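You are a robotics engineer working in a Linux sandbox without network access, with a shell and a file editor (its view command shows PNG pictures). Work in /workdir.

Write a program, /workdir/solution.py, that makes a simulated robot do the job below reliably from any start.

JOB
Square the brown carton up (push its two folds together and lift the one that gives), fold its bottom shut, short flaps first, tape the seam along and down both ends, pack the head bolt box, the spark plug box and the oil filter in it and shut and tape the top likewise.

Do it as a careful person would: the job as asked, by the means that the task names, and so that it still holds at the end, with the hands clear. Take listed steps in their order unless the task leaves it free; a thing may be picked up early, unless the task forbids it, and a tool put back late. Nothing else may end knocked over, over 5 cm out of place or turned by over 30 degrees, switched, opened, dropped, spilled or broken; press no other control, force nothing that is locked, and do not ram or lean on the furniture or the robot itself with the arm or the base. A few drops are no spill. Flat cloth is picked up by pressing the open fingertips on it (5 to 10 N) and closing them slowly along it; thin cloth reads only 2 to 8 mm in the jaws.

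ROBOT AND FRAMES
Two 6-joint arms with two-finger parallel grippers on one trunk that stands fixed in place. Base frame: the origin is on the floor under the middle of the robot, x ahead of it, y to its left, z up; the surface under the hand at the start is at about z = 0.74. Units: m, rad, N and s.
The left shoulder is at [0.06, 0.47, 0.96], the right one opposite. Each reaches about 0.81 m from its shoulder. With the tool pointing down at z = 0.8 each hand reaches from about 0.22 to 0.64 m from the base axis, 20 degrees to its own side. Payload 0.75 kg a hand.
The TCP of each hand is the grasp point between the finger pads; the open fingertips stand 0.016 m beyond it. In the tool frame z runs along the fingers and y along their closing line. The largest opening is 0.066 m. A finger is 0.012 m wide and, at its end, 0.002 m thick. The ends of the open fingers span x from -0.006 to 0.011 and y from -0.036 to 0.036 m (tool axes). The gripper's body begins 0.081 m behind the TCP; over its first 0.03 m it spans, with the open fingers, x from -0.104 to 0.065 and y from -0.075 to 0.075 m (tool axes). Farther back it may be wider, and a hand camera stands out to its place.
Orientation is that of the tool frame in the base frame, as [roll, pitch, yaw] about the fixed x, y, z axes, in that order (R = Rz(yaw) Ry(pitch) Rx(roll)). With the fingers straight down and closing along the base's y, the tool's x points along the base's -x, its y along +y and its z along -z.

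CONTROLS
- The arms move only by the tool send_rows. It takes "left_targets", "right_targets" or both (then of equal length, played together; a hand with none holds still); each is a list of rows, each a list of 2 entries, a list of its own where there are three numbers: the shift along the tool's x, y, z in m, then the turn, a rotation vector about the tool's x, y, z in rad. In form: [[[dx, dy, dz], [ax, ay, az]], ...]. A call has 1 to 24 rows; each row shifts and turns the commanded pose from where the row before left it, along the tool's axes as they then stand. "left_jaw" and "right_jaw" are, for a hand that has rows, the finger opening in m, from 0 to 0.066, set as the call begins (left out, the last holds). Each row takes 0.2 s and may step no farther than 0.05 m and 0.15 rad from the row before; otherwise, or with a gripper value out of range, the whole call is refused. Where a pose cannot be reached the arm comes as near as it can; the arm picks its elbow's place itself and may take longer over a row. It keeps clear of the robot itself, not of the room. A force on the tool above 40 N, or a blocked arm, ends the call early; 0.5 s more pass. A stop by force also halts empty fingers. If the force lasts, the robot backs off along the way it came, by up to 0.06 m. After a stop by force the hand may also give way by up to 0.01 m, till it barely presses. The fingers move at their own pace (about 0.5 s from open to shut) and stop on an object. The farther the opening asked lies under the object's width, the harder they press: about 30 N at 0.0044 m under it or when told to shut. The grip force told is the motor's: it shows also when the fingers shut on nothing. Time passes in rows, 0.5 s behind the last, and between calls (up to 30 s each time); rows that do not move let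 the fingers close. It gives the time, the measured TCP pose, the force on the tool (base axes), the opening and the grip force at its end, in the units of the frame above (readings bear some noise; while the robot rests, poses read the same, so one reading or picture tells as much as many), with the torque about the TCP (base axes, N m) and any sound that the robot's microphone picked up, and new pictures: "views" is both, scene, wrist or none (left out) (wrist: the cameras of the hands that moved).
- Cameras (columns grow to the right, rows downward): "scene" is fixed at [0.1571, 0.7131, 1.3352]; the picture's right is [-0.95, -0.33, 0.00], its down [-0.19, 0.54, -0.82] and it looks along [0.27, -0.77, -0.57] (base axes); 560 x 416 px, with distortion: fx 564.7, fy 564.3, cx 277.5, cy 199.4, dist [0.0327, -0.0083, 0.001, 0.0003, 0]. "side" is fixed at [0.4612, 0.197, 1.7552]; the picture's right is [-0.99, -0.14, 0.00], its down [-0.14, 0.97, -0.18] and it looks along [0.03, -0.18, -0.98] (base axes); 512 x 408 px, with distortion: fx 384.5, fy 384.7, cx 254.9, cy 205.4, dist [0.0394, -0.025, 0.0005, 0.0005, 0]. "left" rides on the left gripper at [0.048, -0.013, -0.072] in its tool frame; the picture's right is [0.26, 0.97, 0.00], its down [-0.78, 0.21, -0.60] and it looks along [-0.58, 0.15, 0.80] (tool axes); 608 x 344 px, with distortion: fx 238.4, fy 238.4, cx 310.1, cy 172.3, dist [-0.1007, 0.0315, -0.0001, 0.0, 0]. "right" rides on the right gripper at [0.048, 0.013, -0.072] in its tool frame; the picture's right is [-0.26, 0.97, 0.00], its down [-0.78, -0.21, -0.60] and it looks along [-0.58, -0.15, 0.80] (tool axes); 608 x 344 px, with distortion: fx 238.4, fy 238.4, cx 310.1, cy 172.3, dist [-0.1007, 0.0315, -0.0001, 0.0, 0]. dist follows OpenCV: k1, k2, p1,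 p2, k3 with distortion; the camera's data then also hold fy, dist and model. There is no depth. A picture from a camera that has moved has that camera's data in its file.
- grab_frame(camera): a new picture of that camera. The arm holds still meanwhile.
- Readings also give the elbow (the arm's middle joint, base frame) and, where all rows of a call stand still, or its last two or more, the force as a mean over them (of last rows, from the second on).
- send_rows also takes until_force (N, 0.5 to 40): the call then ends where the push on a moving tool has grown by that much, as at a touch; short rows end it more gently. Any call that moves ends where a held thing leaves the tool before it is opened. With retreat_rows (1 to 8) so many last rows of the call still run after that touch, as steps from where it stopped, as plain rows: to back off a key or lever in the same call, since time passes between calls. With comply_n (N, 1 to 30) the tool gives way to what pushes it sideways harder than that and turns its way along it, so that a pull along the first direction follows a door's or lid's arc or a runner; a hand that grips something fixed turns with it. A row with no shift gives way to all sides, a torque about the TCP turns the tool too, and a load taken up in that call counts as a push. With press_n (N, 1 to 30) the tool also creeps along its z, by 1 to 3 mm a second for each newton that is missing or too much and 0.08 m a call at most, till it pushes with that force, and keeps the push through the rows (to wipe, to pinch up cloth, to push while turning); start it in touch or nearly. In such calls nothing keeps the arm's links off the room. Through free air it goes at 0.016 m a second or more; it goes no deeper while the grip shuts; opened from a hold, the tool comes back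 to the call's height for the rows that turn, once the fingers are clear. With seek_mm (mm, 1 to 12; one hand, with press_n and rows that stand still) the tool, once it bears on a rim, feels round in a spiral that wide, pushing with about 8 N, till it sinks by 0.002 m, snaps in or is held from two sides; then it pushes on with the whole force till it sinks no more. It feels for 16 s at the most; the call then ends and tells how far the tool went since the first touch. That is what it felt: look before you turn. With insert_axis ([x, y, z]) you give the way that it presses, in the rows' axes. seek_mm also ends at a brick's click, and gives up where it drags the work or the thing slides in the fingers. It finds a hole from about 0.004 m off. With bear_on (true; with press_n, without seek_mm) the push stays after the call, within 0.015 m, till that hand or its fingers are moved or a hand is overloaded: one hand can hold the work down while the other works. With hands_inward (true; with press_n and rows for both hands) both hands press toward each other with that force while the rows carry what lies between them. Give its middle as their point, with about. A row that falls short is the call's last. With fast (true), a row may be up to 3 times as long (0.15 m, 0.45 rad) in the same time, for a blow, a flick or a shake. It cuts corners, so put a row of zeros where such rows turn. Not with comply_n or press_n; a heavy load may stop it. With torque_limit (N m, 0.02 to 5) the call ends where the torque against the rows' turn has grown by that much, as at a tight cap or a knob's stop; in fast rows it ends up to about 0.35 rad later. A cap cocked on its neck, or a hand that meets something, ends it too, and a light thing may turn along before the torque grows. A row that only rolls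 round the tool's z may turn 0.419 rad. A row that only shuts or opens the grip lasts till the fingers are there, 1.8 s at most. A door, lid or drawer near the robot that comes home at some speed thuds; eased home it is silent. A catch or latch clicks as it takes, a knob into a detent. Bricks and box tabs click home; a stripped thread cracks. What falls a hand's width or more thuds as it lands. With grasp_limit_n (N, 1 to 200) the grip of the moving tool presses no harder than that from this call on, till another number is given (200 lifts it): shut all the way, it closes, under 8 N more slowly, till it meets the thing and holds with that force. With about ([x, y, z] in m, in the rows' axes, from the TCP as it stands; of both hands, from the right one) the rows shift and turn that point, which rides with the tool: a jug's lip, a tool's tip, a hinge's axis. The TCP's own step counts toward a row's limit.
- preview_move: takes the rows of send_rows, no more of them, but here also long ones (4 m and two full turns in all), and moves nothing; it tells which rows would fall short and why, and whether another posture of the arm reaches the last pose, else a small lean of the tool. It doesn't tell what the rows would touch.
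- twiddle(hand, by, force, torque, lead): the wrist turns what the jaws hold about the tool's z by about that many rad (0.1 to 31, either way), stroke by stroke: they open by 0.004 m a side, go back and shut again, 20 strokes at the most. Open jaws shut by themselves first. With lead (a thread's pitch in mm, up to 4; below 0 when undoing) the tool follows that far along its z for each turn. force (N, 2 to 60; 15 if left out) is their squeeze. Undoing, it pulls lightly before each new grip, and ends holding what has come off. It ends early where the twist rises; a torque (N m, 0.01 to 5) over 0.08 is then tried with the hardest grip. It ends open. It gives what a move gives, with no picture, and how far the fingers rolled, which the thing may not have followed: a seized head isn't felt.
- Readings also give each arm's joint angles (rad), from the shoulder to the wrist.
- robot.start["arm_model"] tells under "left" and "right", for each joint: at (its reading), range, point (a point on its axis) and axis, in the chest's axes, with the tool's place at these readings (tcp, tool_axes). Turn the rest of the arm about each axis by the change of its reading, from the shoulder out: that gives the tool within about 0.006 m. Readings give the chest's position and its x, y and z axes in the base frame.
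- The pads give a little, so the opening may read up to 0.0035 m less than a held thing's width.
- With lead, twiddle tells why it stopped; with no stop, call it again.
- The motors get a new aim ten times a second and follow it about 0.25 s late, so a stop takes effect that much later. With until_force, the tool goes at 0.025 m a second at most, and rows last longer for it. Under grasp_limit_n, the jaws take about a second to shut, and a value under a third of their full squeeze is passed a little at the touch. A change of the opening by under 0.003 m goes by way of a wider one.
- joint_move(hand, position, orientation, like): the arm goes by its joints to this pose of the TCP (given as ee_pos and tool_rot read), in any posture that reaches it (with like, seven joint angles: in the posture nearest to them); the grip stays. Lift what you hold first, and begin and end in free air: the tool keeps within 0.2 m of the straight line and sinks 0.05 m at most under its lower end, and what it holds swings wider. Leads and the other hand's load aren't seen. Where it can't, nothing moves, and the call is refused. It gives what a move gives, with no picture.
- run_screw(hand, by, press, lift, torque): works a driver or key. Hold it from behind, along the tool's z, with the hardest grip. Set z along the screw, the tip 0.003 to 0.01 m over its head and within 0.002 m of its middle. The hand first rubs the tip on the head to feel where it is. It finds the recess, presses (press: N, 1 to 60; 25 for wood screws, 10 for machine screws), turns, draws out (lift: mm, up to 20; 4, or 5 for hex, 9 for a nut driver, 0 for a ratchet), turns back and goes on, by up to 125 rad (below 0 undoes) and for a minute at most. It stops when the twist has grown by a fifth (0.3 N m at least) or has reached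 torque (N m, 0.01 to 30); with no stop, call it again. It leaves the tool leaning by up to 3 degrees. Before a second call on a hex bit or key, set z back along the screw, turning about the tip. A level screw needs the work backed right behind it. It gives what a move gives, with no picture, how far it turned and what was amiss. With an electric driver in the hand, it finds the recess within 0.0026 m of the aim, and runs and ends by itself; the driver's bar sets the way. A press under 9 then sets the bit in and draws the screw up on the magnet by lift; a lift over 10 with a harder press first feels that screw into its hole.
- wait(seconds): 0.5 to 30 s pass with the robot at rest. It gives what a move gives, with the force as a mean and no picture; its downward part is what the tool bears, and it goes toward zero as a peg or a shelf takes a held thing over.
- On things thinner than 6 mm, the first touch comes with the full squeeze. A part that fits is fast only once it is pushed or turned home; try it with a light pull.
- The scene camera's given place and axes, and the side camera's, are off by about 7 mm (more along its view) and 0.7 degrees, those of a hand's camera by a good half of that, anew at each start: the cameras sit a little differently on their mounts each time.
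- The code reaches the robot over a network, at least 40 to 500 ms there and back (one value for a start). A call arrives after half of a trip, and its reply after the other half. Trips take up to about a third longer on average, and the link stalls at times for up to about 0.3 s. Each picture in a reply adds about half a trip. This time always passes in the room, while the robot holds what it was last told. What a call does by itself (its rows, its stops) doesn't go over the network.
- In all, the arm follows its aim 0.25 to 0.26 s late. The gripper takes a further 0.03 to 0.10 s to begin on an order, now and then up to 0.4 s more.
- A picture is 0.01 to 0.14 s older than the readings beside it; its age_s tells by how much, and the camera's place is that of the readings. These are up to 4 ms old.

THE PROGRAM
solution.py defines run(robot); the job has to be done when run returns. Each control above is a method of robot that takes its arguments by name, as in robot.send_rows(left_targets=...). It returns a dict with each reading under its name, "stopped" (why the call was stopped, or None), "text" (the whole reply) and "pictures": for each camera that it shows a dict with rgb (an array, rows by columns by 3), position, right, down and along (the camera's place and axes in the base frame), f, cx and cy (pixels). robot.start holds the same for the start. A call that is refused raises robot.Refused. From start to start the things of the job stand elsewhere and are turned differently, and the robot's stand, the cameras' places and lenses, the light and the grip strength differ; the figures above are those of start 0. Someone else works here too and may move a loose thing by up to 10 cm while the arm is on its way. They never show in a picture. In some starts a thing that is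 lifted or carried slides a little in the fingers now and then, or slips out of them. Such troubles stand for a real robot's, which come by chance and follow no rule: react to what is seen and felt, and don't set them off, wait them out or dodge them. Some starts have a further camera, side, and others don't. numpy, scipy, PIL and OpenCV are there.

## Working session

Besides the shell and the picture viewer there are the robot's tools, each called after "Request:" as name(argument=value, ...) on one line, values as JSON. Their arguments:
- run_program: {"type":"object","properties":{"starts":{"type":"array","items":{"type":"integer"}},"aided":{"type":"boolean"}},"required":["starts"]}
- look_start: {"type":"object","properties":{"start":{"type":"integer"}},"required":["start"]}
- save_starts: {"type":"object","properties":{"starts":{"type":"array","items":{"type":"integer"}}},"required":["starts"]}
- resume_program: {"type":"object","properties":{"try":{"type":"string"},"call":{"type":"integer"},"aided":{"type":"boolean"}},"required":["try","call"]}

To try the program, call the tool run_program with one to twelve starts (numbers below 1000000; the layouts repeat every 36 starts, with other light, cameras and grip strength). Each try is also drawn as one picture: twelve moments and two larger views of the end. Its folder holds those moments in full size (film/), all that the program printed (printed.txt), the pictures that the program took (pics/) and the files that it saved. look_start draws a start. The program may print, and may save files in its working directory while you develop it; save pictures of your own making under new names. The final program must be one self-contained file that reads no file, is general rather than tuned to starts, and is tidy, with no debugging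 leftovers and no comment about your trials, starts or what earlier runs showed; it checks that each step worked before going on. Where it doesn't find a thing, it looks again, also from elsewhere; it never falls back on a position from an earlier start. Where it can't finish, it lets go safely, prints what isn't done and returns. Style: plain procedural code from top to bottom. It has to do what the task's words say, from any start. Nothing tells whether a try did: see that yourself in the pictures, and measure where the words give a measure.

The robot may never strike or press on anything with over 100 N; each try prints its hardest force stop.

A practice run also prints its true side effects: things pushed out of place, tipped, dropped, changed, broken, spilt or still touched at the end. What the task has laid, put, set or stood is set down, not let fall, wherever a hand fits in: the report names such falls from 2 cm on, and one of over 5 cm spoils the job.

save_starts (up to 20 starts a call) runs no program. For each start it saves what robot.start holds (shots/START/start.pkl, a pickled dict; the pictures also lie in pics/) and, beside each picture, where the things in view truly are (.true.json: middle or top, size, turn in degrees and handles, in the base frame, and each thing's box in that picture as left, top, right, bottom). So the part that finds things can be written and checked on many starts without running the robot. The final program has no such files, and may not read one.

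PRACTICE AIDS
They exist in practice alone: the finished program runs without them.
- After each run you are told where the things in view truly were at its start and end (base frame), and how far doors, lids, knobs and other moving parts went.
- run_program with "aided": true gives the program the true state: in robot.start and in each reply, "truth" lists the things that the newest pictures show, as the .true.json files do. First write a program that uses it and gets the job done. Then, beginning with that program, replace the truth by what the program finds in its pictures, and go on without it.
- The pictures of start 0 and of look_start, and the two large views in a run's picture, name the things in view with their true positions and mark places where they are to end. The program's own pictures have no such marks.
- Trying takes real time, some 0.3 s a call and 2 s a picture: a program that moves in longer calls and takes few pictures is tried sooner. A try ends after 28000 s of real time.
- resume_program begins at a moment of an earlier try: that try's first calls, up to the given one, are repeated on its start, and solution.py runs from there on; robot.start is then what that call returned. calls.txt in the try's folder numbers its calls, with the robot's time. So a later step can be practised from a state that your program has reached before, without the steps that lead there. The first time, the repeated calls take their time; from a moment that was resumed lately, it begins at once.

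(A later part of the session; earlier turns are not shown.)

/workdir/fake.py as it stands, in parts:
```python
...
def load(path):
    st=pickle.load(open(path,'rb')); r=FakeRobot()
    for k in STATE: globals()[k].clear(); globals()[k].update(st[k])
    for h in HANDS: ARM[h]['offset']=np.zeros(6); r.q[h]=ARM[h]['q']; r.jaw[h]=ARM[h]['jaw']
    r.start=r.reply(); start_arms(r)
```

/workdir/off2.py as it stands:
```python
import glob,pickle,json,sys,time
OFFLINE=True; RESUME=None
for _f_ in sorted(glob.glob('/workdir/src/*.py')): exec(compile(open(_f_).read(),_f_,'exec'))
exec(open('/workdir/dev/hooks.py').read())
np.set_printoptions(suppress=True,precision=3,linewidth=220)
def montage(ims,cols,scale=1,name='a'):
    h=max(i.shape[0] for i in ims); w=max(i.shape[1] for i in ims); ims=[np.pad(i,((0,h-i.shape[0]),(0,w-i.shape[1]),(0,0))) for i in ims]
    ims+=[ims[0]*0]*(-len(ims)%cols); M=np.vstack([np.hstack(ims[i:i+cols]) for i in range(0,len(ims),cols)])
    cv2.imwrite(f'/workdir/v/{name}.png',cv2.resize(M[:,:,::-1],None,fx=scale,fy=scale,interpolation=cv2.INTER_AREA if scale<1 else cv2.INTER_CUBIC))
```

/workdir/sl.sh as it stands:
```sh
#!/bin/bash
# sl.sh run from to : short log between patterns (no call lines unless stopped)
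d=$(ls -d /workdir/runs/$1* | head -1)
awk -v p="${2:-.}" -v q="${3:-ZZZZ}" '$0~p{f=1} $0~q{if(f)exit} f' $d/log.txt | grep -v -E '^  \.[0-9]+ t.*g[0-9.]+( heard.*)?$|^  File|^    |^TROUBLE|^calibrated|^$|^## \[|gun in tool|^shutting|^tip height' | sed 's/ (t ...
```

```bash
cd /workdir; sed -i 's#^d=.*#d=$(ls -d /workdir/runs/$1 | head -1)#' sl.sh; NB=1 ./sl.sh 077_start2 'MARK s3' 2>/dev/null | head -50; echo; NB=1 ./sl.sh 077_start1 'MARK s8' | head -22
```

```text
MARK s3 358 real 966 s cpu 21
place [ 0.35 -0.11 -74. ] 0.5228 57
approach {left:(0.5228 ([ 15. 15. 15. 15. 15. 14.489 12.99 10.607 7.5 3.882 0. -8.8 -17. -24.042 -29.445 -32.841 -34. -34. -34. ] 0)) right:(0.5525 ([ 40. 40. 40. 40. 40.
CHECK [0.719 2.116 0.803] share 0.6687
gripped 0.003956 0.01383
## carried (0.43 -0.094 0.8) -75 89 bT=0 fT=0 lT=0 rT=0
## set 4 (0.432 -0.096 0.792) -75 90 bT=0 fT=0 lT=0 rT=0
CARTON [ 0.354 -0.115 -75.189 91.615 0.849 3.713 0.884 0.843] share 0.9547 fits 1
## (0.432 -0.095 0.792) -75 90 bT=0 fT=0 lT=0 rT=0
MARK s4 385 real 1030 s cpu 24
place None 0.8893 0
approach {left:(0.7693 (30 52)) right:(1 (20 60))}
CHECK [ 0.837 2.155 -0.03 ] share 0.7557
## spreading (0.431 -0.101 0.792) -77 90 bT=-28 fT=-20 lT=-1 rT=0
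## spread (0.506 -0.059 0.792) -79 90 bT=-46 fT=-16 lT=-1 rT=0
CARTON [ 0.427 -0.072 -78.321 91.117 0.106 0.043 -46.487 -69.02 ] share 0.8537 fits 2
## (0.506 -0.059 0.792) -79 90 bT=-46 fT=-16 lT=-1 rT=0
place [ 0.37 -0.09 -74. ] 0.9335 14
approach {left:(0.7835 (40 0)) right:(1 (30 0))}
CHECK [ 10.57 0.299 -10.578] share 0.2016
gripped 0.004459 0.007643
## carried (0.453 -0.072 0.802) -76 90 bT=-46 fT=-16 lT=-1 rT=0
## set 0 (0.453 -0.073 0.792) -76 90 bT=-46 fT=-16 lT=-1 rT=0
CARTON [ 0.375 -0.09 -75.206 91.353 0.562 -1.172 -45.713 -86.986] share 0.6274 fits 2
## (0.453 -0.073 0.792) -76 90 bT=-46 fT=-16 lT=-1 rT=0
CARTON [ 0.375 -0.091 -75.692 91.142 -0.515 0.834 -45.34 -17.019] share 0.9791 fits 1
## (0.453 -0.073 0.792) -76 90 bT=-46 fT=-16 lT=-1 rT=0
place None 0.9103 0
approach {left:(0.7903 (30 52)) right:(1 (20 60))}
CHECK [ 0.542 -0.037 -0.031] share 0.8859
## spreading (0.475 -0.066 0.792) -76 90 bT=-53 fT=-18 lT=-2 rT=0
## spread (0.529 -0.032 0.792) -71 89 bT=-45 fT=-18 lT=-1 rT=0
CARTON [ 0.453 -0.049 -73.394 91.397 -0.104 -0.273 -46.152 -70.648] share 0.9011 fits 2
## (0.53 -0.029 0.792) -74 90 bT=-45 fT=-16 lT=-1 rT=0
place [ 0.37 -0.09 -74. ] 0.9335 14
approach {left:(0.7835 (40 0)) right:(1 (30 0))}
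CHECK [25.583 43.492 35.583] share 0.0911
gripped 0.003904 0.008301
## carried (0.451 -0.071 0.801) -75 91 bT=-45 fT=-16 lT=-1 rT=0
## set 0 (0.452 -0.072 0.792) -75 90 bT=-45 fT=-16 lT=-1 rT=0
CARTON [ 0.375 -0.089 -74.805 91.548 0.018 -1.899 -45.686 -98.366] share 0.624 fits 2
## (0.452 -0.072 0.792) -75 90 bT=-45 fT=-16 lT=-1 rT=0
CARTON [ 0.374 -0.091 -75.031 91.018 -0.516 0.856 -44.977 -17.113] share 0.9714 fits 1
## (0.452 -0.072 0.792) -75 90 bT=-45 fT=-16 lT=-1 rT=0
place None 0.9525 0
approach {left:(0.8325 (30 52)) right:(1 (20 60))}
CHECK [ 0.674 0.019 -0.083] share 0.8943
## spreading (0.473 -0.068 0.792) -79 89 bT=-56 fT=-16 lT=0 rT=0
## spread (0.522 -0.034 0.792) -77 90 bT=-46 fT=-17 lT=-1 rT=0
CARTON [ 0.447 -0.045 -78.183 91.316 -0.083 -0.128 -46.767 -69.09 ] share 0.8621 fits 2

MARK s8 612 real 1558 s cpu 38
place [ 0.41 -0.17 -42. ] 0.3849 78
approach {left:(0.4821 (30 0)) right:(0.2349 (40 0))}
CHECK [-0.318 1.707 0.503] share 0.5949
gripped 0.007536 0.004714
## carried (0.468 -0.119 0.792) -45 90 bT=-71 fT=-69 lT=-1 rT=0
## set 1 (0.468 -0.119 0.792) -45 90 bT=-71 fT=-69 lT=-1 rT=0
CARTON [ 0.41 -0.175 -44.763 90.916 -1.329 0.185 -69.126 -69.221] share 0.8454 fits 2
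## (0.467 -0.119 0.792) -45 90 bT=-71 fT=-69 lT=-1 rT=0
place [ 0.39 -0.17 -42. ] 0.5687 50
approach {left:(0.4187 (40 0)) right:(0.4373 (40 0))}
CHECK [-2.596 1.897 0.051] share 0.5255
gripped 0.001444 0.0117
## carried (0.45 -0.117 0.792) -45 90 bT=-71 fT=-68 lT=-1 rT=0
## set 1 (0.45 -0.117 0.792) -45 90 bT=-71 fT=-68 lT=-1 rT=0
CARTON [ 0.392 -0.171 -44.203 91.14 -1.539 -0.16 -66.036 -68.216] share 0.8553 fits 1
## (0.449 -0.116 0.792) -45 90 bT=-71 fT=-68 lT=-1 rT=0
place None 0.6911 0
approach {left:(1 (90)) right:(1 (90))}
CHECK [ 0.231 -0.105 0.799] share 0.7219
 .668 t1192 l [ 0.311 -0.09 0.832] e[ 1 2 -2] r[0 0 1] F[-1 3 0] g26.6 r [ 0.473 -0.248 0.839] e[-2 2 3] r[0 0 0] F[3 1 2] g14.8 stopped in row 3 (left hand): the held th
## pinched [160, 144] (0.448 -0.113 0.792) -45 90 bT=-71 fT=-68 lT=156 rT=143
```

```bash
cd /workdir; NB=1 W=260 ./sl.sh 077_start1 'pinched .160, 144' | head -22 | cut -c1-200; echo; grep -h 'held thing' runs/077_start{1,23}/log.txt | grep '^  \.' | cut -c1-400
```

```text
## pinched [160, 144] (0.448 -0.113 0.792) -45 90 bT=-71 fT=-68 lT=156 rT=143
## pinched [160, 145] (0.448 -0.113 0.792) -45 90 bT=-71 fT=-68 lT=156 rT=143
## pinched [160, 145] (0.448 -0.113 0.792) -45 90 bT=-71 fT=-68 lT=156 rT=143
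## pinched [160, 145] (0.448 -0.113 0.792) -45 90 bT=-71 fT=-68 lT=156 rT=143
 .685 t1230 l [ 0.311 -0.091 0.831] e[1 1 0] r[0 0 1] F[-2 7 -1] g50.4 r [ 0.474 -0.248 0.839] e[ 1 3 19] r[ 2 -1 0] F[4 1 1] g50.1 right hand out of reach, approached as far as the arm can: row 1 (ro
CARTON [ 0.392 -0.169 -44.688 92.495 90.467 89.106 -69.677 -67.82 ] share 0.875 fits 1
## (0.449 -0.114 0.792) -45 90 bT=-71 fT=-68 lT=92 rT=87
place None 0.6936 0
approach {left:(0.9386 (-32 42 90)) right:(1 (-20 42 90))}
CHECK [ 0.014 -1.353 0.168] share 0.8148
## shut (0.493 -0.079 0.792) -49 90 bT=14 fT=-65 lT=91 rT=87
CARTON [ 0.434 -0.13 -48.329 92.693 91.769 98.343 91.248 90.148] share 0.6378 fits 2
## (0.494 -0.079 0.792) -48 90 bT=-4 fT=-65 lT=91 rT=87
CARTON [ 0.433 -0.131 -48.806 92.233 87.877 86.287 89.604 86.377] share 0.6154 fits 2
## (0.494 -0.079 0.792) -48 90 bT=-4 fT=-65 lT=91 rT=87
CARTON [ 0.435 -0.13 -48.446 91.891 91.391 97.317 91.785 90.021] share 0.5646 fits 2
## (0.494 -0.079 0.792) -48 90 bT=-4 fT=-65 lT=91 rT=87
CARTON [ 0.432 -0.132 -48.159 91.403 89.176 83.023 87.468 86.34 ] share 0.6187 fits 2
## (0.494 -0.079 0.792) -48 90 bT=-4 fT=-65 lT=91 rT=87
!! the carton was not found as it should be
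CARTON [ 0.433 -0.13 -48.515 92.043 89.081 84.864 87.329 89.976] share 0.6536 fits 2
## (0.494 -0.079 0.792) -48 90 bT=-4 fT=-65 lT=91 rT=87

  .198 t378 l [ 0.308 -0.095  0.914] e[4 2 7] r[0 0 0] F[-3  9  0] g12.9 r [ 0.476 -0.249  0.907] e[ 0 -3  0] r[0 0 0] F[-1  1  0] g13.4 stopped in row 3 (left hand): the held thing left the tool; the commanded pose is now the measured one
  .668 t1192 l [ 0.311 -0.09   0.832] e[ 1  2 -2] r[0 0 1] F[-1  3  0] g26.6 r [ 0.473 -0.248  0.839] e[-2  2  3] r[0 0 0] F[3 1 2] g14.8 stopped in row 3 (left hand): the held thing left the tool; the commanded pose is now the measured one
  .238 t452 l [ 0.308 -0.098  0.904] e[ 3  1 -4] r[0 0 1] F[ 1 -4  2] g15.7 r [ 0.479 -0.247  0.906] e[ 1 -1 -2] r[0 0 0] F[-4 -1 -2] g12.2 stopped in row 1 (left hand): the held thing left the tool; the commanded pose is now the measured one
  .239 t453 l [ 0.309 -0.098  0.904] e[ 0 -1  0] r[0 0 0] F[-2  0  1] g17.9 r [ 0.478 -0.246  0.906] e[-1  1  1] r[0 0 0] F[6 0 2] g14.4 stopped in row 2 (left hand): the held thing left the tool; the commanded pose is now the measured one
  .240 t454 l [ 0.307 -0.097  0.903] e[ 1  1 -2] r[0 0 0] F[0 0 0] g14.1 r [ 0.478 -0.246  0.905] e[0 2 0] r[0 0 0] F[-4  0  1] g14.1 stopped in row 2 (left hand): the held thing left the tool; the commanded pose is now the measured one
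  .241 t456 l [ 0.308 -0.097  0.903] e[1 0 0] r[0 0 0] F[-1 -2  2] g44.2 stopped in row 3 (right hand): the held thing left the tool; the commanded pose is now the measured one
  .242 t458 l [ 0.303 -0.095  0.928] e[ 0 -2  0] r[0 0 0] F[  2 -10   2] g44.2 stopped in row 2 (right hand): the held thing left the tool; the commanded pose is now the measured one
  .243 t459 l [ 0.299 -0.092  0.949] e[ 0  0 -3] r[0 0 0] F[ 2 -8  3] g44.2 stopped in row 2 (right hand): the held thing left the tool; the commanded pose is now the measured one
  .282 t526 l [ 0.304 -0.105  0.906] e[-2 -1 -3] r[0 0 0] F[ 1 -7  3] g13.8 r [ 0.478 -0.251  0.906] e[-2  0 -2] r[0 0 0] F[-2 -1  2] g13.4 stopped in row 3 (left hand): the held thing left the tool; the commanded pose is now the measured one
```

```bash
cd /workdir; grep -n -B4 -A1 -E '^  \..*passed its limit' runs/077_start26/log.txt runs/077_start23/log.txt | cut -d- -f2- | sed 's/  */ /g' | cut -c1-220; echo; NB=1 ./sl.sh 077_start23 'MARK s3' | head -50
```

```text
59- .74 t184 l [0.366 0.002 0.758] e[ 0 -1 -1] r[0 0 0] F[-7 10 5] g0.0 r [ 0.304 -0.402 0.758] e[-2 0 -1] r[0 0 0] F[-1 0 5] g0.0
60- .75 t185 l [0.366 0.002 0.757] e[ 0 -1 -1] r[0 0 0] F[-7 10 5] g0.0 r [ 0.303 -0.402 0.757] e[-3 0 -1] r[0 0 0] F[-6 -2 11] g0.0
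61- .76 t187 l [0.366 0.001 0.757] e[ 0 -1 1] r[0 0 0] F[-7 11 6] g0.0 r [ 0.303 -0.402 0.756] e[-3 0 1] r[0 0 0] F[-13 -5 22] g0.0
62- .77 t188 l [0.367 0.001 0.756] e[ 1 -2 3] r[0 0 0] F[-6 9 9] g0.0 r [ 0.304 -0.402 0.756] e[-2 0 3] r[0 0 0] F[-17 -6 27] g0.0
2 5] r[0 0 0] F[ 2 -5 2] g0.0 r [ 0.304 -0.398 0.757] e[-2 4 5] r[ 1 1 -1] F[-6 0 15] g0.0 stopped in row 1 (right hand): the force on the tool passed its limit at 52 N
64-TROUBLE Traceback (most recent call last):
-
528- .472 t906 l [ 0.414 -0.129 0.905] e[-18 -14 6] r[-2 0 -2] F[-16 12 2] g0.0 r [ 0.23 -0.19 0.906] e[7 3 6] r[ 1 -1 -1] F[14 7 3] g0.0
529-## spreading (0.391 -0.14 0.792) -78 90 bB=90 bT=-29 bw=92 fB=90 fT=-25 lB=90 lT=0 lw=87 rB=92 rT=0 rw=87
530- .474 t909 l [ 0.451 -0.115 0.855] e[ 0 -6 14] r[-2 0 0] F[ 2 -3 9] g0.0 r [ 0.205 -0.193 0.856] e[ 1 7 14] r[ 2 -1 0] F[ -8 -16 32] g0.0
531- .475 t910 l [ 0.451 -0.115 0.854] e[-1 -6 13] r[-2 0 0] F[ 0 -1 8] g0.0 r [ 0.205 -0.192 0.856] e[ 1 7 14] r[ 2 -1 0] F[ -8 -14 33] g0.0
0.113 0.846] e[ 0 -4 6] r[-1 0 0] F[1 1 2] g0.0 r [ 0.205 -0.19 0.858] e[ 1 10 16] r[ 2 -1 1] F[-2 1 4] g0.0 stopped in row 1 (right hand): the force on the tool passed its limit at 46 N
533-TROUBLE Traceback (most recent call last):

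MARK s3 429 real 1177 s cpu 34
place [ 0.33 -0.15 -74. ] 0.1687 1583
approach {left:(0.27 ([ 30. 30. 30. 30. 30. 28.978 25.981 21.213 15. 7.765 0. -8.8 -17. -24.042 -29.445 -32.841 -34. -34. -34. ] 0)) right:(0.26 (30 -90 -22))}
CHECK [ 1.132 -0.147 -1.315] share 0.6125
gripped 0.00521 0.007178
## carried (0.397 -0.132 0.798) -75 85 bT=0 fT=1 lT=0 rT=0
## set 4 (0.399 -0.133 0.793) -74 90 bT=0 fT=1 lT=0 rT=0
CARTON [ 0.329 -0.155 -73.835 92.218 1.408 2.386 0.846 3.595] share 0.8346 fits 2
## (0.394 -0.131 0.792) -75 90 bT=0 fT=1 lT=0 rT=0
MARK s4 456 real 1328 s cpu 97
place None 0.7191 0
approach {left:(0.5991 (30 52)) right:(1 (20 60))}
CHECK [-2.984 1.397 0.748] share 0.5
## spreading (0.391 -0.14 0.792) -78 90 bT=-29 fT=-25 lT=0 rT=0
 .476 t911 l [ 0.451 -0.113 0.846] e[ 0 -4 6] r[-1 0 0] F[1 1 2] g0.0 r [ 0.205 -0.19 0.858] e[ 1 10 16] r[ 2 -1 1] F[-2 1 4] g0.0 stopped in row 1 (right hand): the forc
!! a move was cut short: stopped in row 1 (right hand): the force on the tool passed its limit at 46 N
CARTON [ 0.311 -0.156 -62.91 93.864 1.26 -4.934 5.346 -24.271] share 0.2588 fits 2
## (0.362 -0.121 0.792) -64 90 bT=-53 fT=-53 lT=-1 rT=0
CARTON [ 0.301 -0.159 -61.78 91.026 -1.793 5.176 -2.696 -4.803] share 0.4118 fits 2
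## (0.362 -0.121 0.792) -64 90 bT=-53 fT=-53 lT=-1 rT=0
CARTON [ 0.303 -0.156 -63.007 92.647 4.817 -0.709 13.675 -50.189] share 0.5222 fits 2
## (0.362 -0.121 0.792) -64 90 bT=-53 fT=-53 lT=-1 rT=0
CARTON [ 0.31 -0.154 -58.859 88.191 -2.1 3.409 -4.144 -8.927] share 0.5502 fits 2
## (0.362 -0.121 0.792) -64 90 bT=-53 fT=-53 lT=-1 rT=0
!! the carton was not found as it should be
CARTON [ 0.3 -0.158 -61.974 90.782 -0.588 -0.172 0.846 -36.456] share 0.614 fits 2
## (0.362 -0.121 0.792) -64 90 bT=-53 fT=-53 lT=-1 rT=0
CARTON [ 0.299 -0.159 -61.165 90.502 4.362 0.016 0.523 2.548] share 0.517 fits 2
## (0.362 -0.121 0.792) -64 90 bT=-53 fT=-53 lT=-1 rT=0
CARTON [ 0.319 -0.149 -62.261 90.913 -1.104 3.052 -16.072 -1.87 ] share 0.5049 fits 2
## (0.362 -0.121 0.792) -64 90 bT=-53 fT=-53 lT=-1 rT=0
CARTON [ 0.314 -0.152 -68.238 96.983 3.041 -3.313 5.663 -13.209] share 0.3555 fits 2
## (0.362 -0.121 0.792) -64 90 bT=-53 fT=-53 lT=-1 rT=0
!! the carton was not found as it should be
CARTON [ 0.302 -0.158 -62.48 90.987 4.249 0.47 12.984 13.911] share 0.3477 fits 2
## (0.362 -0.121 0.792) -64 90 bT=-53 fT=-53 lT=-1 rT=0
CARTON [ 0.317 -0.151 -62.238 91.3 -1.1 3.33 -14.456 -4.438] share 0.508 fits 2
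## (0.362 -0.121 0.792) -64 90 bT=-53 fT=-53 lT=-1 rT=0
CARTON [ 0.305 -0.156 -62.769 91.156 3.912 0.734 5.396 -29.8 ] share 0.3907 fits 2
## (0.362 -0.121 0.792) -64 90 bT=-53 fT=-53 lT=-1 rT=0
CARTON [ 0.311 -0.154 -59.905 88.631 -1.413 2.826 -5.162 -9.821] share 0.5377 fits 2
## (0.362 -0.121 0.792) -64 90 bT=-53 fT=-53 lT=-1 rT=0
!! the carton was not found as it should be
CARTON [ 0.301 -0.157 -62.699 91.957 0.864 -0.448 1.79 -30.864] share 0.5233 fits 2
## (0.362 -0.121 0.792) -64 90 bT=-53 fT=-53 lT=-1 rT=0
CARTON [ 0.299 -0.159 -60.72 89.75 4.751 -0.584 -11.335 -0.122] share 0.5021 fits 2
## (0.362 -0.121 0.792) -64 90 bT=-53 fT=-53 lT=-1 rT=0
CARTON [ 0.32 -0.149 -62.575 90.822 -1.949 2.218 -17.566 -1.298] share 0.4953 fits 2
## (0.362 -0.121 0.792) -64 90 bT=-53 fT=-53 lT=-1 rT=0
CARTON [ 0.299 -0.16 -64.764 92.778 3.826 1.009 -8.529 7.589] share 0.3655 fits 2
```

```bash
cd /workdir; for s in 3 9 4; do echo "=== $s"; awk '/MARK s5/{f=1} f' runs/077_start$s/log.txt | grep -v -E '^  File|^    |^TROUBLE|^$' | sed 's/ (the readings are.*//; s/  */ /g' | cut -c1-210 | head -24; done
```

```text
=== 3
MARK s5 391 real 1200 s cpu 31
 .392 t758 l [0.609 0.193 0.953] e[-1 2 -1] r[-1 1 0] F[-19 10 -5] g66.0
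THING head bolt box [ 0.74 0.2 -72.461] doubt [10. 10. 8.] share 0 true ((0.62 0.177 0.763) -93 0)
 .394 t761 l [0.666 0.308 0.895] e[ 0 -3 -1] r[-1 0 0] F[17 -3 -2] g66.0
THING head bolt box [ 0.622 0.176 -93.11 ] doubt [0.16 0.691 0.23 ] share 0.6894 true ((0.62 0.177 0.763) -93 0)
handing 0.4895 [ 0.315 0.023 30. ]
approach {left:(0.3089 (0 0 14 0))}
 .396 t765 l [0.619 0.179 0.861] e[ 1 2 -2] r[1 0 0] F[-17 11 0] g55.1
 .397 t766 l [0.616 0.177 0.817] e[-2 0 -2] r[0 0 0] F[ 4 -3 4] g55.1
 .398 t767 l [0.619 0.178 0.818] e[1 1 0] r[0 0 0] F[-22 11 1] g55.1
 .399 t768 l [0.62 0.177 0.819] e[1 0 1] r[0 0 0] F[16 -9 -2] g55.1
 .400 t769 l [0.619 0.175 0.819] e[ 1 -2 1] r[0 0 0] F[ 3 -1 -4] g55.1
LAST LOOK head bolt box left [-1.747 2.187 0.083] 0.831
 .402 t771 l [0.618 0.177 0.771] e[-1 1 -2] r[0 0 0] F[-10 5 5] g55.1
 .403 t772 l [0.617 0.178 0.771] e[-1 1 -2] r[0 0 0] F[-19 11 2] g55.1
 .404 t773 l [0.62 0.175 0.778] e[ 1 -1 5] r[ 0 -1 0] F[ 18 -10 -4] g55.1
 .405 t774 l [0.618 0.178 0.773] e[0 1 0] r[0 0 0] F[-5 2 3] g55.1
 .406 t775 l [0.618 0.178 0.773] e[0 1 0] r[0 0 0] F[-19 11 4] g42.8
PART head left gripped (0.619 0.177 0.763) -92 1 in tool [-1. -2. 10.] in carton [-394. 136. -29.] gap 42.8
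 .409 t779 l [0.598 0.178 0.8 ] e[284 155 -63] r[ 11 -2 -119] F[-15 10 -4] g42.2 stopped in row 8 (left hand): the force on the tool passed its limit at 40 N
RuntimeError: a move was cut short: stopped in row 8 (left hand): the force on the tool passed its limit at 40 N
 .410 t781 l [0.601 0.183 0.824] e[-17 6 -40] r[4 6 1] F[-16 10 -4] g42.2 stopped in row 7 (left hand): the force on the tool passed its limit at 40 N
RuntimeError: a move was cut short: stopped in row 7 (left hand): the force on the tool passed its limit at 40 N
 .411 t783 l [0.611 0.178 0.833] e[ -7 2 -30] r[2 3 0] F[-20 12 -5] g42.2 stopped in row 5 (left hand): the force on the tool passed its limit at 40 N
=== 9
MARK s5 454 real 1217 s cpu 35
 .455 t825 l [0.566 0.122 0.935] e[-1 0 -5] r[0 1 0] F[-12 8 -1] g66.1
THING head bolt box [ 0.639 0.115 -166.741] doubt [0.395 0.207 0.276] share 0.9717 true ((0.641 0.112 0.763) -167 0)
handing 0.3658 [ 0.384 -0.019 90. ]
approach {left:(0.1658 (180 20 14 1))}
 .457 t829 l [0.634 0.116 0.861] e[ 1 -1 -1] r[0 0 0] F[-20 13 0] g55.1
 .458 t830 l [0.633 0.117 0.818] e[1 0 1] r[ 0 -1 0] F[ 5 -3 4] g55.1
LAST LOOK head bolt box left [-2.084 -0.402 -0.161] 0.6983
 .460 t832 l [0.631 0.118 0.772] e[-1 1 0] r[0 1 0] F[-8 5 5] g55.1
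 .461 t834 l [0.632 0.117 0.772] e[ 1 -1 0] r[ 0 -1 0] F[12 -8 12] g41.6
PART head left gripped (0.642 0.115 0.765) -167 5 in tool [-2. -0. 9.] in carton [-321. 241. -27.] gap 41.6
 .464 t836 l [0.626 0.121 0.774] e[241 135 -89] r[-10 10 103] F[ 6 -2 4] g40.7 stopped in row 5 (left hand): the force on the tool passed its limit at 40 N
RuntimeError: a move was cut short: stopped in row 5 (left hand): the force on the tool passed its limit at 40 N
 .465 t838 l [0.612 0.13 0.786] e[-20 13 -76] r[4 7 0] F[-10 7 -4] g40.7 stopped in row 7 (left hand): the arm was blocked; the commanded pose is now the measured one
RuntimeError: a move was cut short: stopped in row 7 (left hand): the arm was blocked; the commanded pose is now the measured one
 .466 t841 l [0.617 0.127 0.836] e[-15 10 -26] r[4 6 0] F[-13 8 -4] g40.7 stopped in row 8 (left hand): the force on the tool passed its limit at 40 N
RuntimeError: a move was cut short: stopped in row 8 (left hand): the force on the tool passed its limit at 40 N
 .467 t842 l [0.62 0.124 0.818] e[-12 7 -44] r[3 5 0] F[-21 13 -4] g40.7 stopped in row 4 (left hand): the force on the tool passed its limit at 40 N
RuntimeError: a move was cut short: stopped in row 4 (left hand): the force on the tool passed its limit at 40 N
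 .468 t844 l [0.621 0.125 0.816] e[-12 8 -46] r[3 5 0] F[-19 12 -4] g40.7 stopped in row 5 (left hand): the force on the tool passed its limit at 40 N
RuntimeError: a move was cut short: stopped in row 5 (left hand): the force on the tool passed its limit at 40 N
 .469 t846 l [0.621 0.123 0.815] e[-11 6 -47] r[3 5 0] F[-17 11 -3] g40.7 stopped in row 6 (left hand): the force on the tool passed its limit at 40 N
END 846.2
=== 4
MARK s5 400 real 1236 s cpu 30
 .401 t816 l [0.605 0.177 0.922] e[-2 1 -4] r[-1 1 1] F[-16 6 -1] g65.9
THING head bolt box [ 0.6 0.077 -135.461] doubt [0.286 0.284 0.276] share 0.9744 true ((0.605 0.078 0.763) -136 0)
handing 0.1892 [ 0.35 0.007 30. ]
approach {left:(-0.01078 (0 0 24 0))}
 .403 t820 l [0.71 0.103 1.031] e[ 1 -1 -3] r[0 0 0] F[-10 6 6] g55.0
 .405 t824 l [0.738 0.171 0.98 ] e[ 0 -1 -28] r[1 2 0] F[-10 7 3] g55.0
 .406 t827 l [0.597 0.082 0.867] e[1 0 0] r[0 0 0] F[-1 2 1] g55.0
 .407 t829 l [0.594 0.081 0.822] e[-1 -1 0] r[ 0 0 -1] F[ 4 -4 4] g55.0
LAST LOOK head bolt box left [-1.801 -1.019 0.096] 0.5879
 .409 t831 l [0.597 0.083 0.777] e[2 1 1] r[0 0 0] F[ 6 -4 4] g55.0
 .410 t832 l [0.596 0.081 0.777] e[1 0 0] r[0 0 0] F[-17 13 3] g54.8
 .411 t834 l [0.597 0.081 0.778] e[ 0 -1 1] r[0 0 0] F[11 -6 8] g46.4
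PART head left gripped (0.604 0.079 0.763) -136 1 in tool [ 0. -4. 15.] in carton [-295. 134. -29.] gap 46.4
RuntimeError: the head bolt box is not in the fingers
 .414 t837 l [0.596 0.079 0.78 ] e[-1 -2 1] r[0 0 0] F[-5 3 4] g65.7
 .415 t838 l [0.588 0.084 0.789] e[ -5 0 -13] r[1 1 0] F[ 15 -11 -6] g65.9
 .416 t839 l [0.589 0.089 0.827] e[0 1 0] r[0 0 0] F[ 17 -13 -4] g65.9
 .417 t842 l [ 0.358 -0.069 1.015] e[-2 0 -4] r[1 0 0] F[ 4 -6 -2] g65.9
 .419 t844 r [ 0.458 -0.264 1.034] e[ 1 1 -6] r[0 1 0] F[-8 -4 -3] g65.9
CARTON [ 0.414 -0.188 -99.651 91.679 -0.119 1.006 -71.313 -65.702] doubt [0.2 0.2 0.1 0.2 0.3 0.2 0.7 0.7] share 0.9178 fits 1
## (0.496 -0.198 0.792) -100 90 bB=90 bT=-71 bw=92 fB=90 fT=-66 lB=90 lT=0 lw=88 rB=93 rT=0 rw=88
 .422 t848 l [0.541 0.092 0.942] e[ 1 -2 -2] r[-1 0 0] F[ 2 -4 4] g65.9
THING head bolt box [ 0.599 0.078 -134.961] doubt [0.309 0.309 0.263] share 0.9915 true ((0.604 0.079 0.763) -136 0)
```

```bash
cd /workdir; cat fake.py; cat f6.py; cat ff.sh
```

```text
exec(open('/workdir/off2.py').read())
LAY=pickle.load(open('/workdir/layouts.pkl','rb'))
VERB=[False]; NOTE=[]
def dbg(*a):
    if a and a[0]=='approach': NOTE.append('/'.join('%.1f'%m for m,_ in a[1].values()))
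    if a and a[0]=='drag': NOTE.append('drag>%s'%(None if a[3] is None else '%.2f,%.2f,%d'%tuple(a[3])))
    if VERB[0]: print(*[_f(x) for x in a])
def dbg_reply(paths):
    c,r=spheres('left',ARM['left']['q'][None],ARM['left']['jaw']); d=(distance_to_arm(c,'right')-r).min()
    if d<0.005: NOTE.append('ARMS%d'%(d*1000))
def dbg_truth(*a,**k): pass
def command_for(hand,q,drag): return forward(hand,q)[0]
class FakeRobot:
    def __init__(s):
        s.q={h:joints(h,shift(0.33,0.42*SIDE[h],1.06)@pointing(0,80),1)[0] for h in HANDS}; s.jaw={h:WIDE for h in HANDS}; s.t=0; s.n=0; s.start=s.reply()
    def reply(s):
        r=dict(stopped=None,text='\nheard: rip snap\n',clock=s.t); s.n+=1
        for h in HANDS:
            T=forward(h,s.q[h])[0]; r.update({h+'_joint angles':np.insert(s.q[h],2,0),h+'_ee_pos':origin(T),h+'_tool_rot':Rotation.from_matrix(T[:3,:3]).as_euler('xyz'),h+'_finger_gap':s.jaw[h],h+'_ft_force':np.zeros(3)})
        return r
    def send_rows(s,**k):
        for h in HANDS:
            if h+'_targets' in k: s.q[h]=ARM[h]['q'].copy(); n=len(k[h+'_targets'])
            if h+'_jaw' in k: s.jaw[h]=k[h+'_jaw']
        s.t+=0.2*n+0.8; return s.reply()
    def joint_move(s,**k): s.t+=2; return s.reply()
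    def wait(s,seconds): s.t+=seconds; return s.reply()
def feel(directions,farthest,*a,**k):
    press({h:[aim(h,0.006*d)] for h,d in directions.items()}); return {h:aim(h) for h in directions}
def lag(hand): return 0.004*axis(aim(hand),2)*vec(1,1,0)/max(np.linalg.norm(axis(aim(hand),2)[:2]),0.1)
def settle(*h): pass
def take(name): ROBOT['robot'].t+=2; return dict(name=name,q=ARM[name]['q'] if name in HANDS else None,mount=shift(0.048,0,-0.072))
def eye(view): return forward(view['name'],view['q'])[0]@view['mount']
def roller_place(): return apply(inverse(JOB['carton']) @ where('right') @ gun_in_hand(JOB['held']), ROLLER) * vec(-1, 0, 1) - LID * EZ
def find_carton(shape_of,guesses,spread):
    views=[]
    for hand in HANDS:
        if not ARM[hand]['busy']: views.append(look(hand,origin(JOB['carton'])+0.02*EZ,0.33,views,steep=0.15))
    return np.array(guesses[0],float)
def break_open(plans,along): return feel_table(plans,{'left':0,'right':0.008})
def check_carton(*c): pass
def find_thing(name,hand,views=()):
    return [look(hand,origin(JOB[name]),0.27)]
LEAF={s:place_of(lying(x,y,w)@shift(-0.1065,0,0)) for s,(x,y,w) in {34:(0.694,-0.026,-15),26:(0.702,-0.167,-7),8:(0.749,-0.194,12),3:(0.761,-0.162,-7),25:(0.761,-0.117,-4),14:(0.751,-0.272,-1)}.items()}
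BASE=dict(OBSTACLES)
def setup(s):
    L=LAY[s]; JOB.clear(); JOB['packed']=[]; OBSTACLES.clear(); OBSTACLES.update(BASE); NOTE.clear()
    for h in HANDS: ARM[h].update(load=np.zeros((0,4)),busy=None)
    start_arms(FakeRobot()); note_tube([*L['carton'],2])
    note_leaflet(lying(*LEAF.get(s,(0.66,-0.15,0))),0.44)
    b=lying(*L['spark plug box']); OBSTACLES['board']=[(b@shift(0,0,0),BOARD*vec(0.5,0.53,1))]
    for n in list(GOODS)+['tape gun']: note_thing(n,resting(n,*L[n]))
    JOB['near edge']=pickle.load(open('/workdir/edges.pkl','rb'))[s]
def trial(steps,starts=range(36)):
    for s in starts:
        setup(s); t=time.time()
        try:
            for f in steps: NOTE.append('|'); f()
        except RuntimeError as e: NOTE.append('FAIL %s'%e); VERB[0] and traceback.print_exc()
        print('%2d'%s,' '.join(NOTE),'  sim %d cpu %.0f'%(ROBOT['robot'].t,time.time()-t),flush=True)
def dbg_gun(*a): pass
_dbg0=dbg
def dbg(*a):
    if a and a[0]=='place' and a[1] is not None: NOTE.append('@%.2f,%.2f,%d m%.1f n%d'%(*a[1],a[2],a[3]))
    if a and a[0]=='handing' and a[2] is not None: NOTE.append('>%.2f,%.2f,%d'%tuple(a[2]))
    if a and a[0]=='lowering': NOTE.append('low%.1f,%d,%.2f'%(a[1],*a[2][:2]))
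    _dbg0(*a)
_open=opening
WIDTH=[0.0216]
def opening(hand): return _open(hand) if _open(hand)>0 else WIDTH[0]
def check_thing(name,hand): WIDTH[0]=0.0216 if name=='tape gun' else GOODS[name][1][1]-0.002; return np.eye(4)
def dbg_part(*a): pass
def measure_held_gun(*a): return True
def tape_is_on(): return True
def pinched_angle(hand): return 160
def at_taping_place(upper=SHUT,lower=UPRIGHT):
    x=max(0.39,JOB['near edge']+0.04); note_carton(standing(x,-0.15-(x-0.39),-42,lower),90,upper,lower)
def skip_to_standing():
    x,y,yaw=STOOD[NOW[0]]; note_carton(standing(x,y,yaw,UPRIGHT),85,UPRIGHT,UPRIGHT)
NOW=[0]; _setup=setup
def setup(s): NOW[0]=s; _setup(s)
STOOD={int(l.split()[0]):eval(l.split('|')[-1].split()[0]) for l in open('/workdir/stood.txt')}
def why(hand,way,jaw,touching=(),moving=()):
    way=subdivide({hand:list(way)+[way[-1]]},0.04,0.2)[hand]; out=[]
    for b in (1,-1):
        q,m=joints(hand,way,b); k=m.argmin(); j=np.abs(np.diff(q,axis=0)).max()
        rs={n:room(hand,q,jaw,touching,tuple(o for o in list(OBSTACLES)+[OTHER[hand]] if o!=n)).min() for n in OBSTACLES if n not in moving}; n=min(rs,key=rs.get)
        out.append('b%d m%.2f@%d/%d q%s jump%.1f %s%.0f'%(b,m[k],k,len(q),np.degrees(q[k]).round().astype(int),j,n,rs[n]*1000))
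    print(hand,' | '.join(out))
def dbg_mark(*a): pass
def load(path):
    st=pickle.load(open(path,'rb')); r=FakeRobot()
    for k in STATE: globals()[k].clear(); globals()[k].update(st[k])
    for h in HANDS: ARM[h]['offset']=np.zeros(6); r.q[h]=ARM[h]['q']; r.jaw[h]=ARM[h]['jaw']
    r.start=r.reply(); start_arms(r)
exec(open('/workdir/fake.py').read())
def packall():
    for n in GOODS: NOTE.append(n[:1]); pack(n)
def stood(): JOB.pop('tube',None); skip_to_standing()
starts=[int(a) for a in sys.argv[2:]] or range(36)
trial([square_up,stand_up,shut_and_tape,turn_over,make_ready_for_packing,packall,shut_and_tape],list(starts)[int(sys.argv[1])::2])
#!/bin/bash
cd /workdir; export OMP_NUM_THREADS=1; (timeout ${2:-560} python3 $1 0 > v/f0.txt 2>&1 & timeout ${2:-560} python3 $1 1 > v/f1.txt 2>&1; wait); sort -n v/f0.txt v/f1.txt
```

```bash
cd /workdir; cat off2.py | head -20; cat > /tmp/a.py <<'E'
import pickle,numpy as np
LAY=pickle.load(open('/workdir/layouts.pkl','rb')); ED=pickle.load(open('/workdir/edges.pkl','rb'))
for s in range(36):
    L=LAY[s]; o='%2d e%.2f '%(s,ED[s])
    for n in ('head bolt box','spark plug box','oil filter'):
        x,y,w=L[n]; d=np.array([x-0.06,y-0.47]); a=np.degrees(np.arctan2(d[1],d[0]))
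        o+='| %s %.3f %.3f yaw%4d d%.3f off%4d R%.2f '%(n[:1],x,y,w,np.hypot(*d),(w-a+90)%180-90,np.hypot(x-0.06,y+0.47))
    print(o)
E
python3 /tmp/a.py
```

```text
import glob,pickle,json,sys,time
OFFLINE=True; RESUME=None
for _f_ in sorted(glob.glob('/workdir/src/*.py')): exec(compile(open(_f_).read(),_f_,'exec'))
exec(open('/workdir/dev/hooks.py').read())
np.set_printoptions(suppress=True,precision=3,linewidth=220)
def montage(ims,cols,scale=1,name='a'):
    h=max(i.shape[0] for i in ims); w=max(i.shape[1] for i in ims); ims=[np.pad(i,((0,h-i.shape[0]),(0,w-i.shape[1]),(0,0))) for i in ims]
    ims+=[ims[0]*0]*(-len(ims)%cols); M=np.vstack([np.hstack(ims[i:i+cols]) for i in range(0,len(ims),cols)])
    cv2.imwrite(f'/workdir/v/{name}.png',cv2.resize(M[:,:,::-1],None,fx=scale,fy=scale,interpolation=cv2.INTER_AREA if scale<1 else cv2.INTER_CUBIC))
 0 e0.25 | h 0.543 0.262 yaw-105 d0.526 off -81 R0.88 | s 0.465 0.282 yaw-105 d0.447 off -80 R0.85 | o 0.389 0.302 yaw-105 d0.369 off -77 R0.84 
 1 e0.25 | h 0.539 0.242 yaw 174 d0.530 off  19 R0.86 | s 0.547 0.321 yaw 174 d0.509 off  11 R0.93 | o 0.555 0.400 yaw 174 d0.500 off   2 R1.00 
 2 e0.21 | h 0.355 0.182 yaw 138 d0.412 off   2 R0.72 | s 0.408 0.241 yaw 138 d0.417 off  -8 R0.79 | o 0.461 0.299 yaw 138 d0.436 off -18 R0.87 
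 3 e0.26 | h 0.620 0.177 yaw -93 d0.632 off -65 R0.86 | s 0.540 0.180 yaw -93 d0.561 off -61 R0.81 | o 0.461 0.184 yaw -93 d0.493 off -57 R0.77 
 4 e0.30 | h 0.605 0.078 yaw-136 d0.671 off  79 R0.77 | s 0.549 0.135 yaw-136 d0.593 off  78 R0.78 | o 0.495 0.192 yaw-136 d0.516 off  76 R0.79 
 5 e0.30 | h 0.617 0.263 yaw   2 d0.594 off  22 R0.92 | s 0.620 0.183 yaw   2 d0.629 off  29 R0.86 | o 0.623 0.104 yaw   2 d0.672 off  35 R0.80 
 6 e0.21 | h 0.335 0.137 yaw 124 d0.432 off  -5 R0.67 | s 0.401 0.182 yaw 124 d0.446 off -15 R0.74 | o 0.467 0.226 yaw 124 d0.475 off -25 R0.81 
 7 e0.27 | h 0.410 0.253 yaw  70 d0.412 off -78 R0.80 | s 0.486 0.226 yaw  70 d0.491 off -80 R0.82 | o 0.560 0.200 yaw  70 d0.568 off -81 R0.84 
 8 e0.21 | h 0.487 0.080 yaw-136 d0.578 off  86 R0.70 | s 0.431 0.138 yaw-136 d0.498 off  85 R0.71 | o 0.377 0.196 yaw-136 d0.419 off  84 R0.74 
 9 e0.35 | h 0.641 0.112 yaw-167 d0.682 off  44 R0.82 | s 0.623 0.190 yaw-167 d0.629 off  39 R0.87 | o 0.605 0.267 yaw-167 d0.582 off  33 R0.92 
10 e0.26 | h 0.393 0.168 yaw  74 d0.450 off -63 R0.72 | s 0.470 0.145 yaw  74 d0.523 off -67 R0.74 | o 0.545 0.123 yaw  74 d0.596 off -70 R0.77 
11 e0.30 | h 0.557 0.197 yaw -59 d0.567 off -30 R0.83 | s 0.489 0.156 yaw -59 d0.532 off -22 R0.76 | o 0.421 0.115 yaw -59 d0.506 off -14 R0.69 
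12 e0.24 | h 0.384 0.080 yaw 116 d0.507 off -13 R0.64 | s 0.456 0.116 yaw 116 d0.531 off -22 R0.71 | o 0.527 0.150 yaw 116 d0.566 off -29 R0.78 
13 e0.25 | h 0.497 0.258 yaw -94 d0.486 off -68 R0.85 | s 0.417 0.264 yaw -94 d0.412 off -64 R0.82 | o 0.338 0.269 yaw -94 d0.343 off -58 R0.79 
14 e0.25 | h 0.498 0.287 yaw  14 d0.475 off  36 R0.87 | s 0.517 0.209 yaw  14 d0.526 off  43 R0.82 | o 0.536 0.132 yaw  14 d0.584 off  49 R0.77 
15 e0.25 | h 0.418 0.107 yaw 135 d0.510 off   0 R0.68 | s 0.475 0.163 yaw 135 d0.516 off  -8 R0.76 | o 0.531 0.218 yaw 135 d0.534 off -16 R0.83 
16 e0.30 | h 0.429 0.261 yaw  78 d0.424 off -72 R0.82 | s 0.507 0.244 yaw  78 d0.501 off -75 R0.84 | o 0.584 0.227 yaw  78 d0.578 off -77 R0.87 
17 e0.27 | h 0.497 0.067 yaw-178 d0.594 off  44 R0.69 | s 0.494 0.147 yaw-178 d0.541 off  38 R0.75 | o 0.491 0.226 yaw-178 d0.495 off  31 R0.82 
18 e0.26 | h 0.428 0.264 yaw  80 d0.422 off -70 R0.82 | s 0.507 0.251 yaw  80 d0.498 off -73 R0.85 | o 0.585 0.237 yaw  80 d0.574 off -76 R0.88 
19 e0.25 | h 0.546 0.163 yaw 162 d0.575 off  14 R0.80 | s 0.570 0.239 yaw 162 d0.560 off   6 R0.87 | o 0.595 0.314 yaw 162 d0.557 off  -1 R0.95 
20 e0.27 | h 0.568 0.297 yaw -68 d0.537 off -49 R0.92 | s 0.494 0.268 yaw -68 d0.479 off -43 R0.86 | o 0.420 0.238 yaw -68 d0.428 off -35 R0.79 
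21 e0.25 | h 0.413 0.058 yaw  78 d0.543 off -52 R0.64 | s 0.491 0.042 yaw  78 d0.607 off -57 R0.67 | o 0.568 0.026 yaw  78 d0.675 off -60 R0.71 
22 e0.23 | h 0.514 0.280 yaw-115 d0.492 off  87 R0.88 | s 0.442 0.314 yaw-115 d0.413 off  87 R0.87 | o 0.370 0.348 yaw-115 d0.333 off  86 R0.87 
23 e0.25 | h 0.382 0.180 yaw  19 d0.433 off  61 R0.73 | s 0.409 0.105 yaw  19 d0.505 off  65 R0.67 | o 0.435 0.030 yaw  19 d0.578 off  68 R0.62 
24 e0.26 | h 0.532 0.330 yaw -78 d0.492 off -61 R0.93 | s 0.454 0.313 yaw -78 d0.424 off -56 R0.88 | o 0.376 0.297 yaw -78 d0.360 off -49 R0.83 
25 e0.26 | h 0.521 0.086 yaw-162 d0.600 off  57 R0.72 | s 0.497 0.162 yaw-162 d0.535 off  53 R0.77 | o 0.472 0.237 yaw-162 d0.473 off  47 R0.82 
26 e0.20 | h 0.424 0.282 yaw  64 d0.410 off -88 R0.84 | s 0.496 0.247 yaw  64 d0.490 off -88 R0.84 | o 0.567 0.212 yaw  64 d0.569 off -89 R0.85 
27 e0.26 | h 0.524 0.121 yaw-158 d0.581 off  58 R0.75 | s 0.495 0.195 yaw-158 d0.515 off  54 R0.79 | o 0.466 0.269 yaw-158 d0.453 off  48 R0.84 
28 e0.30 | h 0.561 0.021 yaw 167 d0.673 off  28 R0.70 | s 0.579 0.099 yaw 167 d0.638 off  22 R0.77 | o 0.598 0.176 yaw 167 d0.613 off  15 R0.84 
29 e0.25 | h 0.496 0.368 yaw   2 d0.448 off  15 R0.94 | s 0.499 0.288 yaw   2 d0.475 off  24 R0.88 | o 0.502 0.209 yaw   2 d0.513 off  32 R0.81 
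30 e0.30 | h 0.584 0.196 yaw-158 d0.591 off  49 R0.85 | s 0.554 0.270 yaw-158 d0.533 off  44 R0.89 | o 0.524 0.344 yaw-158 d0.481 off  37 R0.94 
31 e0.30 | h 0.376 0.186 yaw 111 d0.425 off -27 R0.73 | s 0.451 0.214 yaw 111 d0.467 off -35 R0.79 | o 0.525 0.243 yaw 111 d0.517 off -42 R0.85 
32 e0.25 | h 0.558 0.166 yaw -87 d0.583 off -55 R0.81 | s 0.479 0.162 yaw -87 d0.520 off -50 R0.76 | o 0.400 0.157 yaw -87 d0.462 off -44 R0.71 
33 e0.31 | h 0.478 0.268 yaw  45 d0.464 off  70 R0.85 | s 0.534 0.211 yaw  45 d0.540 off  73 R0.83 | o 0.590 0.155 yaw  45 d0.617 off  75 R0.82 
34 e0.20 | h 0.360 0.180 yaw 158 d0.417 off  22 R0.72 | s 0.389 0.254 yaw 158 d0.394 off  11 R0.80 | o 0.418 0.328 yaw 159 d0.385 off   0 R0.87 
35 e0.25 | h 0.461 0.239 yaw -22 d0.463 off   7 R0.81 | s 0.430 0.165 yaw -22 d0.480 off  17 R0.73 | o 0.400 0.091 yaw -22 d0.509 off  26 R0.66 
```

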